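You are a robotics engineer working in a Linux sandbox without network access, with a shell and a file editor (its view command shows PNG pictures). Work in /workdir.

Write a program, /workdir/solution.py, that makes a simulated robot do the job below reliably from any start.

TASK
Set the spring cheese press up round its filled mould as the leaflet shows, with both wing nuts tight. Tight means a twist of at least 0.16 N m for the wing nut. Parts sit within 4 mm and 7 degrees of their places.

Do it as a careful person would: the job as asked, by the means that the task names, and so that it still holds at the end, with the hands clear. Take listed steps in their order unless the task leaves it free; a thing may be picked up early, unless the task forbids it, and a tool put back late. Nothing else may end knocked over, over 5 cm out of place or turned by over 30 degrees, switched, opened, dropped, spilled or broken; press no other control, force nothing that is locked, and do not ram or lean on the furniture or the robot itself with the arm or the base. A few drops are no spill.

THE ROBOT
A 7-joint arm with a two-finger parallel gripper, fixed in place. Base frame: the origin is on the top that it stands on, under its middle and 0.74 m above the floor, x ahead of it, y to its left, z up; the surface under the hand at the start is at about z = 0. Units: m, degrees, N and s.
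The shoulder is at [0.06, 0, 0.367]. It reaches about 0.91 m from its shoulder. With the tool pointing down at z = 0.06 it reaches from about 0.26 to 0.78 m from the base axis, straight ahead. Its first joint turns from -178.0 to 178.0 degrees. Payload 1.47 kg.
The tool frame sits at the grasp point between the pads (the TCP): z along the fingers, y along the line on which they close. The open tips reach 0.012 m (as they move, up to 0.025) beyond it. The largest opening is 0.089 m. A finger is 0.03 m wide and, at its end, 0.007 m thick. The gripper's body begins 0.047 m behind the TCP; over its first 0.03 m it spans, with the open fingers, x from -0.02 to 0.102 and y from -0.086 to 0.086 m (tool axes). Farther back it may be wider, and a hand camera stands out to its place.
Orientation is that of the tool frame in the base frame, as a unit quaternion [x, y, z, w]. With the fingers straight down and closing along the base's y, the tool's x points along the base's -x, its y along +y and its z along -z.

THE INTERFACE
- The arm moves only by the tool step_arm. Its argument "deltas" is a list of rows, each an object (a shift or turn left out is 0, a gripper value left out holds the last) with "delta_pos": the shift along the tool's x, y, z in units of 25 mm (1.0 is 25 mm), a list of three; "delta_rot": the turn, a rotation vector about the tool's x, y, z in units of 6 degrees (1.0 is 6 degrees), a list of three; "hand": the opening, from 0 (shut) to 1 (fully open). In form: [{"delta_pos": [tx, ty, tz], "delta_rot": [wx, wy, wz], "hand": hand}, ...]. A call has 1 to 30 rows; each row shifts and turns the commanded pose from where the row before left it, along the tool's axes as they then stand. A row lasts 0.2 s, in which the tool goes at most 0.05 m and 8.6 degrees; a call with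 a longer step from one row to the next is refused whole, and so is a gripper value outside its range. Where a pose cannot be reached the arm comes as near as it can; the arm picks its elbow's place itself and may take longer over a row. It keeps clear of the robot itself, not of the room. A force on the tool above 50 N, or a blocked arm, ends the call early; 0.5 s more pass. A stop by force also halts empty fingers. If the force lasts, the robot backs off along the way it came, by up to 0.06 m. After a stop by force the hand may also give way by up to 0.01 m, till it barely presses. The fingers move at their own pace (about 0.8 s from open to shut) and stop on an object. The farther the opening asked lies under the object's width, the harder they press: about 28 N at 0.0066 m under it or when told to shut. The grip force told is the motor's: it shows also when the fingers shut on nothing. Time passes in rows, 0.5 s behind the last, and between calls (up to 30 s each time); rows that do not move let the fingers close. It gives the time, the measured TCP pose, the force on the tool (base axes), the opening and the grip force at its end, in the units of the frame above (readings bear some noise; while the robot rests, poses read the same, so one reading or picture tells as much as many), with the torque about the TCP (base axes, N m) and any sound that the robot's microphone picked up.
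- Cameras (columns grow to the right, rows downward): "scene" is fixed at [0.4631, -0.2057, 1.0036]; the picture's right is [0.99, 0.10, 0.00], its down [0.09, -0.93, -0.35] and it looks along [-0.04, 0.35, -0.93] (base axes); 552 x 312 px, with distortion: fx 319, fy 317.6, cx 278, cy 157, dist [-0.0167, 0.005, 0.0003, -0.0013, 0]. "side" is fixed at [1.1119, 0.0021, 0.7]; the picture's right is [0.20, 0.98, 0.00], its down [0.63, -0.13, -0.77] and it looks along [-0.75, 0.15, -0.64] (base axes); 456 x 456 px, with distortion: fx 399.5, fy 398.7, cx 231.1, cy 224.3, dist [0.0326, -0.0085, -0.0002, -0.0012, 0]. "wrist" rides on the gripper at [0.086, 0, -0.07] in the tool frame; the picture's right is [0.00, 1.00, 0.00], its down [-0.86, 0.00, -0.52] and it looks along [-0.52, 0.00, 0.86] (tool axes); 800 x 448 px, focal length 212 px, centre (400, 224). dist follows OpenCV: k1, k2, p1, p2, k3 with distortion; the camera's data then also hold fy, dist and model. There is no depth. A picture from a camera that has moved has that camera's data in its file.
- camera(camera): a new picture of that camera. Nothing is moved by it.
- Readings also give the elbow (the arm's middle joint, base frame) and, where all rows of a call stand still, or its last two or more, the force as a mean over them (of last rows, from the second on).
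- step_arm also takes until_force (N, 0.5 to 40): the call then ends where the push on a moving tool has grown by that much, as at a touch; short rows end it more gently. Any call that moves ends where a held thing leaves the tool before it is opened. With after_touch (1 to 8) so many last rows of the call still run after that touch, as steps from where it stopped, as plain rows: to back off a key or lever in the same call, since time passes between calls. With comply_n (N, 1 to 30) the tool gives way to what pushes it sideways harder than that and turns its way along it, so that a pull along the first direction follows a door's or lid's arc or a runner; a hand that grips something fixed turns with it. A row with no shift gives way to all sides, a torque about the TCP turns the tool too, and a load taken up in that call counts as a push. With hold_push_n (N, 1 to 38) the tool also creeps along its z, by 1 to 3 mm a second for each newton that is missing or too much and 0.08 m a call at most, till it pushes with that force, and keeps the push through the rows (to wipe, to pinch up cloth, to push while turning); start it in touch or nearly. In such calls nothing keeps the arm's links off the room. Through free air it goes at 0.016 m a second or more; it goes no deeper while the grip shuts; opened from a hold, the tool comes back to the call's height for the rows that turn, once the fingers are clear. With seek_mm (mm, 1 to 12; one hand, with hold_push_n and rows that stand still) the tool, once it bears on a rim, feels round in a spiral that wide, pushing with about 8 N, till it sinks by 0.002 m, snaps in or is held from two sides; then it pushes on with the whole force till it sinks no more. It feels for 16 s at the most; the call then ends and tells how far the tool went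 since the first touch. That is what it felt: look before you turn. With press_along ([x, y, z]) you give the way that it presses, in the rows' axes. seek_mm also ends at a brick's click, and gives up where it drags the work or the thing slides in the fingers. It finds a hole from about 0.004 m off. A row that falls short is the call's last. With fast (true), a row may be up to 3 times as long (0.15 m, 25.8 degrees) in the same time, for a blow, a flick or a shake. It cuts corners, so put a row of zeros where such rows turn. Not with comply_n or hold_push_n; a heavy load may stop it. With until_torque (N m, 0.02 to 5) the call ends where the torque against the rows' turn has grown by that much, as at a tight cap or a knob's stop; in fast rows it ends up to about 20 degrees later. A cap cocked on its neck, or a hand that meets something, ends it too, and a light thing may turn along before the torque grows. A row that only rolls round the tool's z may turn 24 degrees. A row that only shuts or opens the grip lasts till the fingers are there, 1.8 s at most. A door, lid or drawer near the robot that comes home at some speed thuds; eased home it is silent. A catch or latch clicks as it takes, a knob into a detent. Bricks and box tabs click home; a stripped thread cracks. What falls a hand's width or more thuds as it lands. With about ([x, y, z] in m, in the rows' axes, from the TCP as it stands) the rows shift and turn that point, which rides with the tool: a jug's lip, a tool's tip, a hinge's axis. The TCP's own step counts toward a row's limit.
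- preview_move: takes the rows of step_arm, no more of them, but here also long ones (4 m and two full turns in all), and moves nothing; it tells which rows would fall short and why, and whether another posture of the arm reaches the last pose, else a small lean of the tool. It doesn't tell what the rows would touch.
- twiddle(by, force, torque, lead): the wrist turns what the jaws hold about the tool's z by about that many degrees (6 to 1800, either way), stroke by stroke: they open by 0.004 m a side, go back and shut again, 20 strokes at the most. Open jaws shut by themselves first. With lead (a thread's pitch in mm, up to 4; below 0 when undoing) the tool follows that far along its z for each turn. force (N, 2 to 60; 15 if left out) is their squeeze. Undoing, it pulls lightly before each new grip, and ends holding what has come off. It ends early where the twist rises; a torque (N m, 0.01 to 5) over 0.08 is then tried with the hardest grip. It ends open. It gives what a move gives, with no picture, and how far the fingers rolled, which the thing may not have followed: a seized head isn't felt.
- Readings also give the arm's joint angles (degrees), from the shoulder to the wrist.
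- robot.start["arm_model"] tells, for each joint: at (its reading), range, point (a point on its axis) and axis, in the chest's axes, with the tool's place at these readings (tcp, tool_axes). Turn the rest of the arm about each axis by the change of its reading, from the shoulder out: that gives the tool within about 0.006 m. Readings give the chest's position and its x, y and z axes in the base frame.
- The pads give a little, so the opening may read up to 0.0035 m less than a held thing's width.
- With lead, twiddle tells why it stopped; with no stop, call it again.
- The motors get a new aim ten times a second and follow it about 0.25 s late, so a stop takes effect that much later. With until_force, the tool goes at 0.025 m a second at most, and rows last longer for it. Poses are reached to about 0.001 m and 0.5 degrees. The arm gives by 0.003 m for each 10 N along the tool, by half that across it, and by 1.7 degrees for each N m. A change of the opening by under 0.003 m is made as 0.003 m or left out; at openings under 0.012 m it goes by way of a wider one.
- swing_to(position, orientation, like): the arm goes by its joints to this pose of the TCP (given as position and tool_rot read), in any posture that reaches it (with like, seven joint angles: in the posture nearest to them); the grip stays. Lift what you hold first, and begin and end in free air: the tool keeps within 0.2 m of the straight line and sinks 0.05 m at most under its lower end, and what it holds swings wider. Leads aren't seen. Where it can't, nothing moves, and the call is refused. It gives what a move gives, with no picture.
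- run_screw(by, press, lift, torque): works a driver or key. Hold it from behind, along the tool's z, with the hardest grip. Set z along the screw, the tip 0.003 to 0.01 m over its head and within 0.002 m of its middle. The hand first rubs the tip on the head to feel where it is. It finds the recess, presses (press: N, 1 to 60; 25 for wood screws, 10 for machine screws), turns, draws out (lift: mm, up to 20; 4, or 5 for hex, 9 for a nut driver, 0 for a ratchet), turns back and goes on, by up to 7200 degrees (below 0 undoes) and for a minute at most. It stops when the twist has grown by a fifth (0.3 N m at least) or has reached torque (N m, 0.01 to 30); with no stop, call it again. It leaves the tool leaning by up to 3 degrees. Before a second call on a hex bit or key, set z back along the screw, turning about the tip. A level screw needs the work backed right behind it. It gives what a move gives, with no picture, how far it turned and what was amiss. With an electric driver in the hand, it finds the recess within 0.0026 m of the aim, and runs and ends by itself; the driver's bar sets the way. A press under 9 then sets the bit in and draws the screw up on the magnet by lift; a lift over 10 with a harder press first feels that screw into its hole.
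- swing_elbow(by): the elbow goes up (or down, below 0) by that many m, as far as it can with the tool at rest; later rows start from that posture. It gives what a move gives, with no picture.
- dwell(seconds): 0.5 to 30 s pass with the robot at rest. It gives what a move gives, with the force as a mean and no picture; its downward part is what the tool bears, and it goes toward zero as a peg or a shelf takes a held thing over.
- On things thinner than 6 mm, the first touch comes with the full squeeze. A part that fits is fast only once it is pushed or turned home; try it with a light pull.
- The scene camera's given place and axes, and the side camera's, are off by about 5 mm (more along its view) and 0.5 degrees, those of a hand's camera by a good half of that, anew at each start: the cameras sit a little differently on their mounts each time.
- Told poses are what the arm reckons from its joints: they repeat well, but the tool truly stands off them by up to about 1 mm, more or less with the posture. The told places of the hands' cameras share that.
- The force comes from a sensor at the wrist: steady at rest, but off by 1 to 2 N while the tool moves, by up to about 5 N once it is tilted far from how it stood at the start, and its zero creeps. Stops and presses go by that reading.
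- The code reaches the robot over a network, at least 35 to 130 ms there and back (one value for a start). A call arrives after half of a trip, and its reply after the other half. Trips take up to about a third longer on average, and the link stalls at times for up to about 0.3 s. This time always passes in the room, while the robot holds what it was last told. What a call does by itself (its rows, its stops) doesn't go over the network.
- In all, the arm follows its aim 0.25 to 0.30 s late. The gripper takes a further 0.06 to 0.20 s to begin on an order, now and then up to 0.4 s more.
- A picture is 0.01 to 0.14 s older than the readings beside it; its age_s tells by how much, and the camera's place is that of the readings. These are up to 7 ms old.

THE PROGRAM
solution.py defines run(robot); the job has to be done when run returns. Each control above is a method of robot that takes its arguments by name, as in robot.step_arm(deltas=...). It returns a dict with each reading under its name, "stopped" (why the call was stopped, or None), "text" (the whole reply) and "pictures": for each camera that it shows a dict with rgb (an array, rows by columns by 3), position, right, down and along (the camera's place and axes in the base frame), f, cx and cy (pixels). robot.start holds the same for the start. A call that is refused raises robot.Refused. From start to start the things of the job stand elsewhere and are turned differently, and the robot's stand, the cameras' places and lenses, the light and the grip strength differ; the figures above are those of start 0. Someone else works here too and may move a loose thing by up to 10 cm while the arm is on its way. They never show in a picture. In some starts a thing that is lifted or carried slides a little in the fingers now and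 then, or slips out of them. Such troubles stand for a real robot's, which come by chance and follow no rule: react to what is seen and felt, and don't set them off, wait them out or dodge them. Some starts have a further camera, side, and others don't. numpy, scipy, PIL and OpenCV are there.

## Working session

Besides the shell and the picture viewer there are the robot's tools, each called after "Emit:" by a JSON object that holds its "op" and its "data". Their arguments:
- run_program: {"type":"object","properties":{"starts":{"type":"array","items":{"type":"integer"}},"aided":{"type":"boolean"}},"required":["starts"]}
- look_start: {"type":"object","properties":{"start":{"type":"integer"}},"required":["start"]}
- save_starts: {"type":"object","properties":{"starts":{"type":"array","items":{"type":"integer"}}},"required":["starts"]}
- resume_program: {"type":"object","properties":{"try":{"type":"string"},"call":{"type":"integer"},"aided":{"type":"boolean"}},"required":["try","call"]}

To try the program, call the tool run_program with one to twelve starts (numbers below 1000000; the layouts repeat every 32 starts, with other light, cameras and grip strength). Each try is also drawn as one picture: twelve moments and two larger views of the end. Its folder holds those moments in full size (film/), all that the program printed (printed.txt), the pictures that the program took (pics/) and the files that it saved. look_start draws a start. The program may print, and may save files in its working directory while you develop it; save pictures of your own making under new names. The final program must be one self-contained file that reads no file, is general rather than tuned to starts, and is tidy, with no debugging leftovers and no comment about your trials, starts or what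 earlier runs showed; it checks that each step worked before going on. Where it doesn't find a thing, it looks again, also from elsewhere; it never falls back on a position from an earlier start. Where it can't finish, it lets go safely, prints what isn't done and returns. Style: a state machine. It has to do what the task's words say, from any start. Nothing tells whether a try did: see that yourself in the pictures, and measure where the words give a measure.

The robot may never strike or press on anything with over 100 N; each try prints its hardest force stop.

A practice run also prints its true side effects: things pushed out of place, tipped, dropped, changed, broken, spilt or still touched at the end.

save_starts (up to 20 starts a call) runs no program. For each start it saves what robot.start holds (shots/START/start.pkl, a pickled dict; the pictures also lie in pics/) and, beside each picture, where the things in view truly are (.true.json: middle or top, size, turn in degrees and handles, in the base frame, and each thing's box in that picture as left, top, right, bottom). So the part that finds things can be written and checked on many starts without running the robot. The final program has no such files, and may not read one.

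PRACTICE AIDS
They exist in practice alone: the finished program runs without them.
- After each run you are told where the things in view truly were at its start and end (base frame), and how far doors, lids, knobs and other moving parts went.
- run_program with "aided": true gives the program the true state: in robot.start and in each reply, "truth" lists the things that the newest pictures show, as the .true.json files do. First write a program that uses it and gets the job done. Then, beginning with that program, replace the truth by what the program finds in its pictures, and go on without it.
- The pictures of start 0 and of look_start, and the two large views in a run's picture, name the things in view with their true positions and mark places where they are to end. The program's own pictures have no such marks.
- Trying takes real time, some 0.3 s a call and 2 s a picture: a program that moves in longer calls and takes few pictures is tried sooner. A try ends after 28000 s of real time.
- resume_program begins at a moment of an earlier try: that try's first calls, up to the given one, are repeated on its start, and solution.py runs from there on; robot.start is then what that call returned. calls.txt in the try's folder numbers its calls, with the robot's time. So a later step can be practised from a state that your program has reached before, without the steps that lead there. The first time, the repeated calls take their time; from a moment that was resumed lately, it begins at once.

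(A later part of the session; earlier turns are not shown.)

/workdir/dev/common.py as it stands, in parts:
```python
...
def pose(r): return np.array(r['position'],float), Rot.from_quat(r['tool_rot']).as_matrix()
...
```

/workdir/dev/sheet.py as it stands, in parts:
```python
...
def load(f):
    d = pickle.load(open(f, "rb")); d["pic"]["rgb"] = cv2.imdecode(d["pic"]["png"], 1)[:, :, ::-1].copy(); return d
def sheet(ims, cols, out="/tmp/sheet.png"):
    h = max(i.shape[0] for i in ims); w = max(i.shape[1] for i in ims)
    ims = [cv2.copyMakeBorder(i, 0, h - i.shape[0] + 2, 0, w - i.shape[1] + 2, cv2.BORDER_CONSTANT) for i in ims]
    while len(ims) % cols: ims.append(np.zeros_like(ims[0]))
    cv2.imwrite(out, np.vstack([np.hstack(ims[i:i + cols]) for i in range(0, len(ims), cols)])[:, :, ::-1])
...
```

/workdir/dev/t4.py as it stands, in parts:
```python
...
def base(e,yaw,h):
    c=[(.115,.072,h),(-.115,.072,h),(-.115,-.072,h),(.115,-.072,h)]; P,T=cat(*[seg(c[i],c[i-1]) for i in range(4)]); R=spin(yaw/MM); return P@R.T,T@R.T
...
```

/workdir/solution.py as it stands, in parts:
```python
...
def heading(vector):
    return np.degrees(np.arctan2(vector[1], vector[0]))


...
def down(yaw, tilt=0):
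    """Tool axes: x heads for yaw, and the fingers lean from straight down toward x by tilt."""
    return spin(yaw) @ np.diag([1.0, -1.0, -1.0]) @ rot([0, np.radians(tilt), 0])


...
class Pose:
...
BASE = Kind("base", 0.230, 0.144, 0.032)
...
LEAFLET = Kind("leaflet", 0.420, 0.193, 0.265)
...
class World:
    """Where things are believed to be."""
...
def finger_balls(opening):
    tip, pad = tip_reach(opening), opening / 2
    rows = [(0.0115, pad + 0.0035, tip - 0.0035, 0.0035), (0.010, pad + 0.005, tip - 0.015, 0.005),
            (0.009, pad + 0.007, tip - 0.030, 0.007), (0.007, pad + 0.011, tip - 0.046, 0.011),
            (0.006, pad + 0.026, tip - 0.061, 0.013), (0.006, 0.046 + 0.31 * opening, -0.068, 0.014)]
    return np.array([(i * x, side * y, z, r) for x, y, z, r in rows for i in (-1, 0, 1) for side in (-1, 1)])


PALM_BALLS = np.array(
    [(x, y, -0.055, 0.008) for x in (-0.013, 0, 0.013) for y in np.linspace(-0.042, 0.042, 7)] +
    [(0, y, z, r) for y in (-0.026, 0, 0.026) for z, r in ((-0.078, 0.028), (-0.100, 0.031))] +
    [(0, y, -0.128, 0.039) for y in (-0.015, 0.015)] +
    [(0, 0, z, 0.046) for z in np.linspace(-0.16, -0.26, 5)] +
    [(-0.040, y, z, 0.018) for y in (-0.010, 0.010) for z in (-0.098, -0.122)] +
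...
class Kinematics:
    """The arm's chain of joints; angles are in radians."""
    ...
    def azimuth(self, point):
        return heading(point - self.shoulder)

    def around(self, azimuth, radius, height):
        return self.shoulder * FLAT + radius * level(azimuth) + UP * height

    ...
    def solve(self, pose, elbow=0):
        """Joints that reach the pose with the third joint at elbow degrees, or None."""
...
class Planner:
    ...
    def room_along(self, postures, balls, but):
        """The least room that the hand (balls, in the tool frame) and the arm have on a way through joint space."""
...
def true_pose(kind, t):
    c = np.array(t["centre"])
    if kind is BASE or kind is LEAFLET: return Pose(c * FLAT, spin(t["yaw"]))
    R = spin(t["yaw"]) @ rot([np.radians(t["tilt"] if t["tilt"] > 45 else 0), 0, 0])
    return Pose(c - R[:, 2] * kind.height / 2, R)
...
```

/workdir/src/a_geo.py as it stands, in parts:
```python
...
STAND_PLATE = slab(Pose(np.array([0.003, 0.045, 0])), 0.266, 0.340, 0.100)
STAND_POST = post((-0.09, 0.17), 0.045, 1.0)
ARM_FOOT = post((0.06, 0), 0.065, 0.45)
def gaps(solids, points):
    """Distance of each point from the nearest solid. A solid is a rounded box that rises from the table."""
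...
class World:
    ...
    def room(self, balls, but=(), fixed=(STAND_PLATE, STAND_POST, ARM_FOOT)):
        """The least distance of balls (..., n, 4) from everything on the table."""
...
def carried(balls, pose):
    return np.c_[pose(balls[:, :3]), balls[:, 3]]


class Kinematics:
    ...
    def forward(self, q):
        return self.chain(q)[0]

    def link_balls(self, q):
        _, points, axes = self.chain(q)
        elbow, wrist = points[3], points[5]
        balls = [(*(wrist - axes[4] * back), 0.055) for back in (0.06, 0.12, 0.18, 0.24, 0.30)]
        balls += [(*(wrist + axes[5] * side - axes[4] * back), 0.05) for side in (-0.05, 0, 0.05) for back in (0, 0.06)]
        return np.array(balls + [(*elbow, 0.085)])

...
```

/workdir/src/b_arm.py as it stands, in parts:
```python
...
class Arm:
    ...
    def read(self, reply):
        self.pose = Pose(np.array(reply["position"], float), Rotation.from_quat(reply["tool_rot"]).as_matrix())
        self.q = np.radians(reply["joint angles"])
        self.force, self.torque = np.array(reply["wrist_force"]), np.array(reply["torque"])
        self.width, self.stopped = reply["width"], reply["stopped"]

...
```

View /tmp/sheet.png

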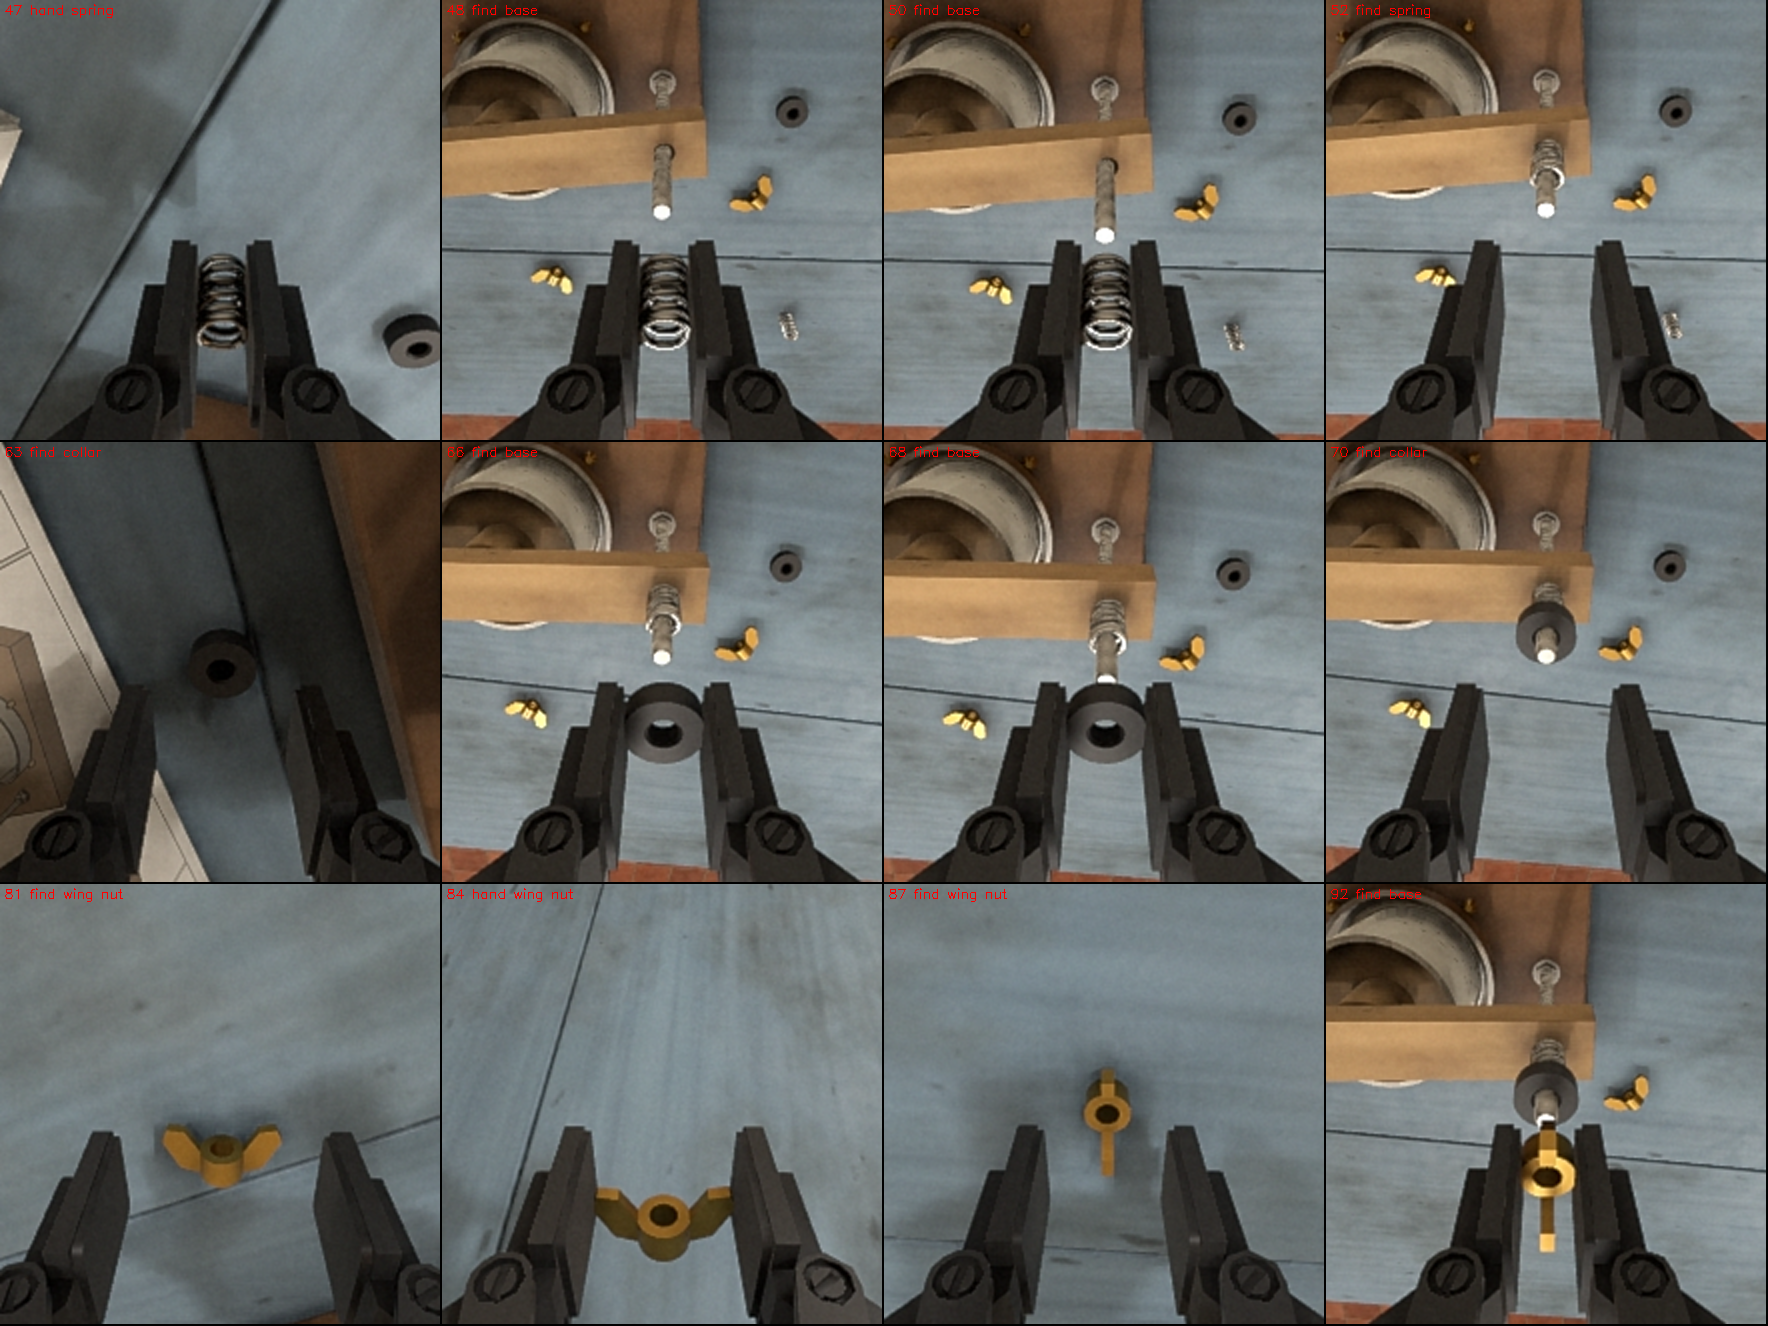

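```bash
cd /workdir; n=$(grep -n "STATE start_thread" runs/015_start4/log.txt | tail -1 | cut -d: -f1); sed -n "$((n-5)),$((n+34))p" runs/015_start4/log.txt | cut -c1-135; cat > dev/moved.py <<'E'
import sys, glob, pickle, numpy as np
for run in sys.argv[1:]:
    seen = {}
    for f in sorted(glob.glob(run + "/p*.pkl")):
        d = pickle.load(open(f, "rb"))
        for t in d["truth"]:
            c = np.array(t["centre"])
            if c[2] > 0.1 or (c[2] > 0.04 and t["name"] != "press base"): continue
            L = seen.setdefault(t["name"], [])
            if L and min(np.linalg.norm(c[:2] - o[:2]) for o in L) > 0.008 and d["tag"] != "survey" and not d["tag"].startswith("hand"): print(run, f[-8:], d["tag"], t["name"], c, t["yaw"], t["tilt"], "nearest", round(min(np.linalg.norm(c[:2] - o[:2]) for o in L), 3))
            L.append(c)
E
python3 dev/moved.py runs/015_start* runs/014_start0
```

```text
  HAND wing nut [ 0.3  0.1 -0.2] yaw 0 tilt 0 0
  433.0 follow p [0.3311 0.1917 0.2253] e [-0.2  0.2 -0. ] [ 0.1  0.  -0. ] F [ 0.4  0.  -0.1] T [-0.01  0.07  0.  ] w 0.016 [ 33 -18  
  433.9 follow p [0.3314 0.1916 0.2233] e [ 0.1  0.1 -0. ] [ 0.2  0.1 -0. ] F [0.1 0.  0. ] T [-0.01  0.02  0.  ] w 0.016 [ 33 -18   2 
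  436.3 follow p [0.331  0.1916 0.2168] e [-0.3  0.1  1.5] [ 0.1  0.  -0. ] F [-0.6 -0.2  3. ] T [-0.08  0.06  0.01] w 0.016 [ 33 -17  
LOWER 0 0 [0.3313 0.1914 0.1885] [-0.6 -0.2  3. ]
STATE start_thread wing nut
  439.2 follow p [0.3318 0.1909 0.2165] e [0. 0. 0.] [0. 0. 0.] F [-2.  -3.1  3.5] T [-0.05  0.03  0.03] w 0.016 [ 16 -17  20 153   8  
  440.8 set_jaws p [0.3318 0.191  0.2165] e [0.  0.1 0. ] [ 0.1 -0.  -0. ] F [0.3 0.4 0. ] T [-0.06  0.03  0.  ] w 0.0563 [ 16 -17  20 
  442.0 follow p [0.3323 0.1915 0.2558] e [ 0.5  0.6 -0.7] [ 0.1 -0.1  0. ] F [0.3 0.  0.2] T [-0.01  0.05  0.01] w 0.0563 [ 16 -22  18
STATE check_fit wing nut
  PIC 119 find wing nut
  TRUE wing nut ([0.331, 0.191, 0.198], 158.0, 0) []
STATE choose wing nut
STATE tighten wing nut
  446.6 swing p [0.5067 0.2131 0.258 ] e [0.4 0.4 0.7] [0.1 0.1 0.3] F [0.4 0.1 0.2] T [-0.04  0.06  0.  ] w 0.0563 [  21    9    5  11
  PIC 120 find wing nut
  TRUE wing nut ([0.506, 0.213, 0.198], 157.0, 0) [('s base', [0.419, 0.202, 0.096], 7.0, 0), ('llower', [0.419, 0.202, 0.103], 127.0, 
  449.1 follow p [0.5061 0.2127 0.2176] e [-0.2 -0.   0.3] [0.1 0.1 0.2] F [ 0.4 -0.1  0. ] T [0.   0.06 0.02] w 0.0563 [  25   12    0
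  450.6 set_jaws p [0.5061 0.2129 0.2177] e [-0.2  0.2  0.4] [0.1 0.1 0.2] F [ 0.8  0.2 -0.1] T [0.03 0.04 0.01] w 0.016 [  25   12    
  454.4 follow p [0.5063 0.2129 0.2171] e [-0.   0.2  0.4] [-0.1 -0.1 -0.1] F [1.  0.6 0.1] T [-0.01  0.02  0.05] w 0.016 [ 44  13 -20 
STROKE 1 [-0.01  0.02  0.05] [1.  0.6 0.1] 0.016 False 180
  455.9 set_jaws p [0.5064 0.2129 0.2178] e [0.1 0.2 1.1] [-0.1 -0.1 -0.2] F [0.3 0.1 0.3] T [-0.03  0.03  0.01] w 0.0557 [ 44  13 -20 
  458.5 follow p [0.5063 0.2131 0.2174] e [-0.1  0.3  0.7] [-0.  -0.2  0.1] F [ 0.3 -0.2  0.1] T [0.02 0.04 0.01] w 0.0557 [  23   13  
  459.9 set_jaws p [0.5062 0.2129 0.2172] e [-0.2  0.1  0.5] [-0.2 -0.2 -0. ] F [ 0.  -0.8  0.4] T [0.   0.04 0.01] w 0.016 [  23   13 
  463.8 follow p [0.5061 0.2129 0.2164] e [-0.3  0.1  0.4] [ 0.   0.2 -0.1] F [0.7 0.2 0.2] T [-0.01  0.04  0.03] w 0.016 [ 41  13 -16 
STROKE 1 [-0.01  0.04  0.03] [0.7 0.2 0.2] 0.016 False 180
  465.2 set_jaws p [0.5064 0.2128 0.2171] e [0.  0.  1.1] [ 0.1  0.1 -0.1] F [0.3 0.5 0.2] T [-0.09  0.03  0.01] w 0.0557 [ 41  13 -16 
  467.7 follow p [0.5067 0.2129 0.2179] e [0.3 0.1 1.9] [ 0.1 -0.2  0.2] F [0.4 0.1 0.2] T [0.   0.05 0.01] w 0.0557 [  23   12    2  1
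  469.1 set_jaws p [0.5064 0.2127 0.2178] e [-0.  -0.1  1.8] [-0.2 -0.1 -0. ] F [ 0.1 -0.4  0.2] T [-0.08  0.04  0.01] w 0.016 [  23   
  473.0 follow p [0.5058 0.2127 0.217 ] e [-0.6 -0.1  1.6] [ 0.1 -0.   0.1] F [0.  0.3 0.1] T [-0.02  0.03  0.03] w 0.016 [ 43  13 -18 
STROKE 1 [-0.02  0.03  0.03] [0.  0.3 0.1] 0.016 False 180
  474.5 set_jaws p [0.5059 0.2127 0.2181] e [-0.5 -0.1  2.7] [ 0.1 -0.  -0. ] F [ 0.4 -0.1  0. ] T [-0.01  0.05  0.01] w 0.0563 [ 43  1
  476.9 follow p [0.5062 0.2128 0.2176] e [-0.2  0.   2.2] [ 0.2 -0.2  0.1] F [0.3 0.  0. ] T [-0.03  0.04  0.  ] w 0.0563 [  25   12  
  478.4 set_jaws p [0.5062 0.2124 0.2174] e [-0.2 -0.4  2. ] [ 0.1 -0.1 -0.1] F [-0.1 -0.8  0.6] T [-0.06  0.08  0.01] w 0.016 [  25   
  483.9 follow p [0.5058 0.2129 0.217 ] e [-0.6  0.1  2.2] [-0.1  0.1 -0.1] F [0.7 0.6 0.3] T [-0.02  0.04  0.01] w 0.016 [ 44  13 -19 
STROKE 1 [-0.02  0.04  0.01] [0.7 0.6 0.3] 0.016 False 180
  485.4 set_jaws p [0.5064 0.213  0.2177] e [-0.   0.2  2.9] [-0.1  0.1 -0.1] F [0.7 0.3 0.2] T [-0.04  0.09 -0.01] w 0.056 [ 44  13 -1
  487.8 follow p [0.5064 0.2134 0.2175] e [-0.1  0.6  2.7] [0.  0.  0.3] F [0.2 0.2 0.3] T [-0.04  0.02  0.01] w 0.056 [  26   13    0 
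  489.3 set_jaws p [0.5062 0.2129 0.2172] e [-0.3  0.1  2.4] [-0.2  0.   0.2] F [-0.4 -1.2  0.6] T [-0.06  0.06  0.01] w 0.016 [  26   
  493.1 follow p [0.5061 0.2128 0.2167] e [-0.4 -0.   2.5] [ 0.2 -0.  -0.2] F [0.3 0.3 0.2] T [0.   0.03 0.02] w 0.016 [ 44  13 -20 121
runs/015_start10 p009.pkl find drip dish drip dish [ 0.215 -0.03   0.01 ] 10.0 0 nearest 0.077
runs/015_start10 p094.pkl find wing nut wing nut [0.661 0.224 0.011] 125.0 0 nearest 0.134
runs/015_start10 p109.pkl find wing nut wing nut [ 0.577 -0.02   0.011] 92.0 0 nearest 0.049
runs/015_start4 p085.pkl find wing nut wing nut [ 0.62  -0.06   0.011] 95.0 0 nearest 0.17
runs/015_start4 p100.pkl find wing nut wing nut [ 0.613 -0.012  0.008] -131.0 90 nearest 0.049
runs/015_start6 p085.pkl find wing nut wing nut [ 0.259 -0.381  0.011] 117.0 0 nearest 0.158
runs/015_start6 p100.pkl find wing nut wing nut [ 0.289 -0.385  0.008] -61.0 90 nearest 0.03
runs/014_start0 p085.pkl find wing nut wing nut [0.579 0.061 0.011] 102.0 0 nearest 0.012
```

```bash
cd /workdir; cat > dev/survclear.py <<'E'
import sys, pickle, json, glob; sys.path.insert(0, "/workdir")
from solution import *
import solution as S
for s in range(32):
    st = pickle.load(open(f"shots/{s}/start.pkl", "rb")); T = {}
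    for f in glob.glob(f"shots/{s}/pics/*.true.json"):
        j = json.load(open(f)); j = j if isinstance(j, list) else j.get("things", j)
        for t in j: T[t["name"]] = t
    kin, w = Kinematics(st), World()
    if "cheese press leaflet" not in T or "press base" not in T: print(s, "missing", list(T)); continue
    w.leaflet.pose = true_pose(LEAFLET, T["cheese press leaflet"]); w.base.pose = true_pose(BASE, T["press base"])
    pl = Planner(kin, w); az = kin.azimuth(w.base.pose.p); balls = np.vstack([finger_balls(0.089), PALM_BALLS])
    qs = [np.radians(st["joint angles"]), kin.solve(Pose(kin.around(0, 0.36, 0.34), down(0, 31)))]
    for d, r, roll, tilt in ((-35, 0.36, -60, 0), (-30, 0.43, 0, 31), (0, 0.46, 0, 31), (30, 0.43, 0, 31), (35, 0.36, 60, 0)):
        qs.append(kin.solve(Pose(kin.around(az + d, r, 0.31), down(az + d + roll, tilt))))
    wall = (w.leaflet.pose.p - kin.shoulder) @ w.leaflet.pose.R[:, 1] + 0.12
    print(s, "az", round(az), "wall dir", round(heading(w.leaflet.pose.R[:, 1])), "dist", round(wall, 2), [round(pl.room_along([a, b], balls, []) * 1e3) for a, b in zip(qs, qs[1:])], np.round(st["position"], 2))
E
python3 dev/survclear.py
```

```text
0 az 45 wall dir 90 dist 0.68 [41, 41, 75, 77, 58, 58] [0.19 0.37 0.31]
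1 az -63 wall dir -2 dist 0.64 [-14, -25, 55, 53, 33, 33] [ 0.26 -0.26  0.29]
2 az 23 wall dir 90 dist 0.59 [40, 32, 52, 52, 88, 117] [0.49 0.22 0.29]
3 missing ['press base', 'drip dish', 'filled cheese mould', 'cheese follower', 'cross bar', 'press spring', 'thrust collar', 'wing nut']
4 missing ['press base', 'drip dish', 'filled cheese mould', 'cheese follower', 'cross bar', 'press spring', 'thrust collar', 'wing nut']
5 az -8 wall dir 50 dist 0.6 [-90, 6, 31, 31, 71, 84] [ 0.46 -0.05  0.35]
6 missing ['press base', 'drip dish', 'filled cheese mould', 'cheese follower', 'cross bar', 'press spring', 'thrust collar', 'wing nut']
7 missing ['press base', 'drip dish', 'filled cheese mould', 'cheese follower', 'cross bar', 'press spring', 'thrust collar', 'wing nut']
8 az 36 wall dir 93 dist 0.62 [41, 40, 66, 66, 89, 89] [0.41 0.21 0.35]
9 missing ['press base', 'drip dish', 'filled cheese mould', 'cheese follower', 'cross bar', 'press spring', 'thrust collar', 'wing nut']
10 missing ['press base', 'drip dish', 'filled cheese mould', 'cheese follower', 'cross bar', 'press spring', 'thrust collar', 'wing nut']
11 az -23 wall dir 44 dist 0.58 [41, -5, 30, 30, 61, 67] [0.45 0.08 0.3 ]
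12 az 73 wall dir 0 dist 0.51 [41, 41, 100, 82, -37, -49] [0.34 0.41 0.29]
13 az 24 wall dir 91 dist 0.53 [41, 33, 54, 54, 89, 102] [0.46 0.07 0.28]
14 az 47 wall dir 90 dist 0.69 [41, 41, 77, 79, 52, 52] [0.46 0.28 0.3 ]
15 az 44 wall dir 86 dist 0.7 [41, 41, 74, 75, 62, 62] [0.28 0.34 0.31]
16 missing ['press base', 'drip dish', 'filled cheese mould', 'cheese follower', 'cross bar', 'press spring', 'thrust collar', 'wing nut']
17 az 33 wall dir 89 dist 0.65 [41, 39, 63, 63, 94, 99] [0.41 0.22 0.33]
18 az 18 wall dir 90 dist 0.49 [41, 28, 48, 48, 84, 84] [0.22 0.29 0.31]
19 missing ['press base', 'drip dish', 'filled cheese mould', 'cheese follower', 'cross bar', 'press spring', 'thrust collar', 'wing nut']
20 az -6 wall dir 44 dist 0.64 [41, 8, 32, 32, 72, 86] [ 0.46 -0.01  0.28]
21 az -57 wall dir 2 dist 0.61 [1, -22, 50, 49, 36, 36] [ 0.42 -0.2   0.29]
22 az -58 wall dir 0 dist 0.63 [20, -23, 50, 49, 36, 36] [ 0.34 -0.38  0.26]
23 missing ['press base', 'drip dish', 'filled cheese mould', 'cheese follower', 'cross bar', 'press spring', 'thrust collar', 'wing nut']
24 missing ['press base', 'drip dish', 'filled cheese mould', 'cheese follower', 'cross bar', 'press spring', 'thrust collar', 'wing nut']
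25 missing ['press base', 'drip dish', 'filled cheese mould', 'cheese follower', 'cross bar', 'press spring', 'thrust collar', 'wing nut']
26 az -22 wall dir 46 dist 0.54 [41, -4, 30, 30, 62, 68] [0.42 0.11 0.36]
27 missing ['press base', 'drip dish', 'filled cheese mould', 'cheese follower', 'cross bar', 'press spring', 'thrust collar', 'wing nut']
28 az 32 wall dir 88 dist 0.68 [41, 38, 61, 61, 94, 104] [0.19 0.34 0.33]
29 missing ['press base', 'drip dish', 'filled cheese mould', 'cheese follower', 'cross bar', 'press spring', 'thrust collar', 'wing nut', 'enamel whey jug']
30 az 19 wall dir 86 dist 0.53 [41, 29, 49, 49, 86, 101] [0.36 0.14 0.34]
31 az 20 wall dir -44 dist 0.61 [41, 29, 49, 49, 87, 114] [0.49 0.07 0.31]
```

```bash
cd /workdir; cat > dev/survclear2.py <<'E'
exec(open("dev/survclear.py").read().split("for s in range")[0])
for s in (1, 5, 11, 12, 21):
    st = pickle.load(open(f"shots/{s}/start.pkl", "rb")); T = {}
    for f in glob.glob(f"shots/{s}/pics/*.true.json"):
        j = json.load(open(f)); j = j if isinstance(j, list) else j.get("things", j)
        for t in j: T[t["name"]] = t
    kin, w = Kinematics(st), World()
    w.leaflet.pose = true_pose(LEAFLET, T["cheese press leaflet"]); w.base.pose = true_pose(BASE, T["press base"])
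    az = kin.azimuth(w.base.pose.p); balls = np.vstack([finger_balls(0.089), PALM_BALLS])
    qs = [np.radians(st["joint angles"]), kin.solve(Pose(kin.around(0, 0.36, 0.34), down(0, 31)))]
    for d, r, roll, tilt in ((-35, 0.36, -60, 0), (-30, 0.43, 0, 31), (0, 0.46, 0, 31), (30, 0.43, 0, 31), (35, 0.36, 60, 0)):
        qs.append(kin.solve(Pose(kin.around(az + d, r, 0.31), down(az + d + roll, tilt))))
    print(s)
    for q in qs:
        L = kin.link_balls(q); H = carried(balls, kin.forward(q))
        print("  ", np.degrees(q).round().astype(int), "hand/world", round(w.room(H, fixed=[STAND_PLATE]) * 1e3), "links/world", round(w.room(L, fixed=[STAND_PLATE]) * 1e3), "links/post", round((gaps([STAND_POST], L[:, :3]) - L[:, 3]).min() * 1e3), "hand/post", round((gaps([STAND_POST, ARM_FOOT], H[:, :3]) - H[:, 3]).min() * 1e3), L[-1, :3].round(2))
for s in range(32):
    st = pickle.load(open(f"shots/{s}/start.pkl", "rb")); print(s, np.round(st["joint angles"]).astype(int), end="; ")
E
python3 dev/survclear2.py; python3 -c "
import cv2,numpy as np,sys
sys.path.insert(0,'dev'); from sheet import sheet
import glob
sheet([cv2.imread(f)[:,:,::-1] for s in (0,1,12,21,3,6) for f in glob.glob(f'shots/{s}/pics/*scene.png')]+[cv2.resize(cv2.imread(f)[:,:,::-1],(312,312)) for s in (0,1,2,3,4,5) for f in glob.glob(f'shots/{s}/pics/*side.png')][:3],3)"
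```

```text
1
   [-57 -25   4 148   2  58 126] hand/world 88 links/world 323 links/post 22 hand/post 192 [0.02 0.07 0.65]
   [  0 -45   0 164   0  30   0] hand/world 214 links/world 372 links/post 41 hand/post 150 [-0.11 -0.    0.61]
   [-98 -20   0 140   0  60  60] hand/world 265 links/world 371 links/post 67 hand/post 216 [0.07 0.05 0.66]
   [-93 -23   0 156   0  16   0] hand/world 223 links/world 304 links/post 55 hand/post 200 [0.06 0.07 0.66]
   [-63 -17   0 150   0  15   0] hand/world 112 links/world 267 links/post 64 hand/post 228 [0.04 0.03 0.66]
   [-33 -23   0 156   0  16   0] hand/world 157 links/world 285 links/post 33 hand/post 199 [0.   0.04 0.66]
   [-28 -20   0 140   0  60 -60] hand/world 191 links/world 310 links/post 49 hand/post 216 [0.01 0.02 0.66]
5
   [-94 -51  66 124  45  85 135] hand/world 146 links/world 266 links/post 85 hand/post 232 [0.12 0.21 0.57]
   [  0 -45   0 164   0  30   0] hand/world 138 links/world 312 links/post 41 hand/post 151 [-0.11  0.    0.61]
   [-43 -20   0 140   0  60  60] hand/world 228 links/world 357 links/post 45 hand/post 216 [0.02 0.04 0.66]
   [-38 -23   0 156   0  16   0] hand/world 181 links/world 280 links/post 31 hand/post 199 [0.01 0.04 0.66]
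   [ -8 -17   0 150   0  15   0] hand/world 104 links/world 247 links/post 72 hand/post 228 [0.03 0.   0.66]
   [ 22 -23   0 156   0  16   0] hand/world 130 links/world 259 links/post 84 hand/post 200 [-0.   -0.03  0.66]
   [ 27 -20   0 140   0  60 -60] hand/world 165 links/world 266 links/post 90 hand/post 216 [ 0.01 -0.02  0.66]
11
   [  90  -35  -68  131  -35   68 -140] hand/world 136 links/world 262 links/post 248 hand/post 234 [ 0.11 -0.15  0.62]
   [  0 -45   0 164   0  30   0] hand/world 146 links/world 319 links/post 41 hand/post 151 [-0.11 -0.    0.61]
   [-58 -20   0 140   0  60  60] hand/world 246 links/world 354 links/post 46 hand/post 216 [0.03 0.04 0.66]
   [-53 -23   0 156   0  16   0] hand/world 213 links/world 282 links/post 30 hand/post 200 [0.02 0.05 0.66]
   [-23 -17   0 150   0  15   0] hand/world 123 links/world 254 links/post 67 hand/post 228 [0.03 0.01 0.66]
   [  7 -23   0 156   0  16   0] hand/world 146 links/world 269 links/post 67 hand/post 199 [-0.01 -0.01  0.66]
   [ 12 -20   0 140   0  60 -60] hand/world 169 links/world 266 links/post 76 hand/post 216 [ 0.01 -0.01  0.66]
12
   [  50    7    6  115   -1   58 -123] hand/world 147 links/world 182 links/post 95 hand/post 350 [0.11 0.07 0.65]
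   [  0 -45   0 164   0  30   0] hand/world 90 links/world 290 links/post 41 hand/post 151 [-0.11 -0.    0.61]
   [ 38 -20   0 140   0  60  60] hand/world 124 links/world 204 links/post 100 hand/post 216 [ 0.02 -0.03  0.66]
   [ 43 -23   0 156   0  16   0] hand/world 104 links/world 250 links/post 108 hand/post 199 [ 0.01 -0.05  0.66]
   [ 73 -17   0 150   0  15   0] hand/world 113 links/world 276 links/post 82 hand/post 192 [ 0.05 -0.03  0.66]
   [103 -23   0 156   0  16   0] hand/world 193 links/world 302 links/post -37 hand/post 53 [ 0.08 -0.07  0.66]
   [108 -20   0 140   0  60 -60] hand/world 212 links/world 363 links/post -49 hand/post 43 [ 0.08 -0.05  0.66]
21
   [-58 -10  29 133   6  55 147] hand/world 166 links/world 240 links/post 100 hand/post 252 [0.08 0.02 0.66]
   [  0 -45   0 164   0  30   0] hand/world 192 links/world 309 links/post 41 hand/post 151 [-0.11 -0.    0.61]
   [-92 -20   0 140   0  60  60] hand/world 222 links/world 341 links/post 63 hand/post 216 [0.06 0.05 0.66]
   [-87 -23   0 156   0  16   0] hand/world 180 links/world 258 links/post 50 hand/post 200 [0.06 0.07 0.66]
   [-57 -17   0 150   0  15   0] hand/world 103 links/world 240 links/post 64 hand/post 228 [0.04 0.03 0.66]
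   [-27 -23   0 156   0  16   0] hand/world 146 links/world 246 links/post 36 hand/post 200 [0.   0.03 0.66]
   [-22 -20   0 140   0  60 -60] hand/world 178 links/world 282 links/post 52 hand/post 216 [0.01 0.02 0.66]
0 [  64  -13    7  133    2   60 -111]; 1 [-57 -25   4 148   2  58 126]; 2 [   9    4   19  118   -2   58 -152]; 3 [  91  -36  -67  129  -35   70 -138]; 4 [ 13   7 -24 123   4  51 166]; 5 [-94 -51  66 124  45  85 135]; 6 [-65 -16   5 131   2  65 119]; 7 [-43 -12  10 127   2  65 146]; 8 [  51  -13  -19  125   -4   67 -145]; 9 [-59 -22   4 145   2  57 124]; 10 [-62   2  31 124  -2  54 150]; 11 [  90  -35  -68  131  -35   68 -140]; 12 [  50    7    6  115   -1   58 -123]; 13 [  87  -31  -71  134  -34   62 -144]; 14 [  24    4   11  116   -1   60 -144]; 15 [  52  -11    6  132    1   60 -123]; 16 [  76  -35  -71  133  -37   66 -154]; 17 [  54  -12  -20  128   -4   63 -144]; 18 [  54  -26    6  144    3   61 -122]; 19 [  92  -30  -69  132  -31   63 -138]; 20 [  79  -37  -72  133  -39   65 -151]; 21 [-58 -10  29 133   6  55 147]; 22 [-52   4  -3 122   0  53 126]; 23 [-109  -52   72  129   50   79  120]; 24 [-64 -17  34 138  11  57 142]; 25 [-97 -53  67 126  48  84 131]; 26 [  73  -29  -48  130  -22   72 -144]; 27 [-89 -16   4 129   1  66  94]; 28 [  61  -20    7  136    3   64 -114]; 29 [-19  -4 -12 124  -1  60 150]; 30 [  63  -32  -32  139  -18   69 -139]; 31 [ 100  -44  -75  123  -44   76 -136]; 
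```

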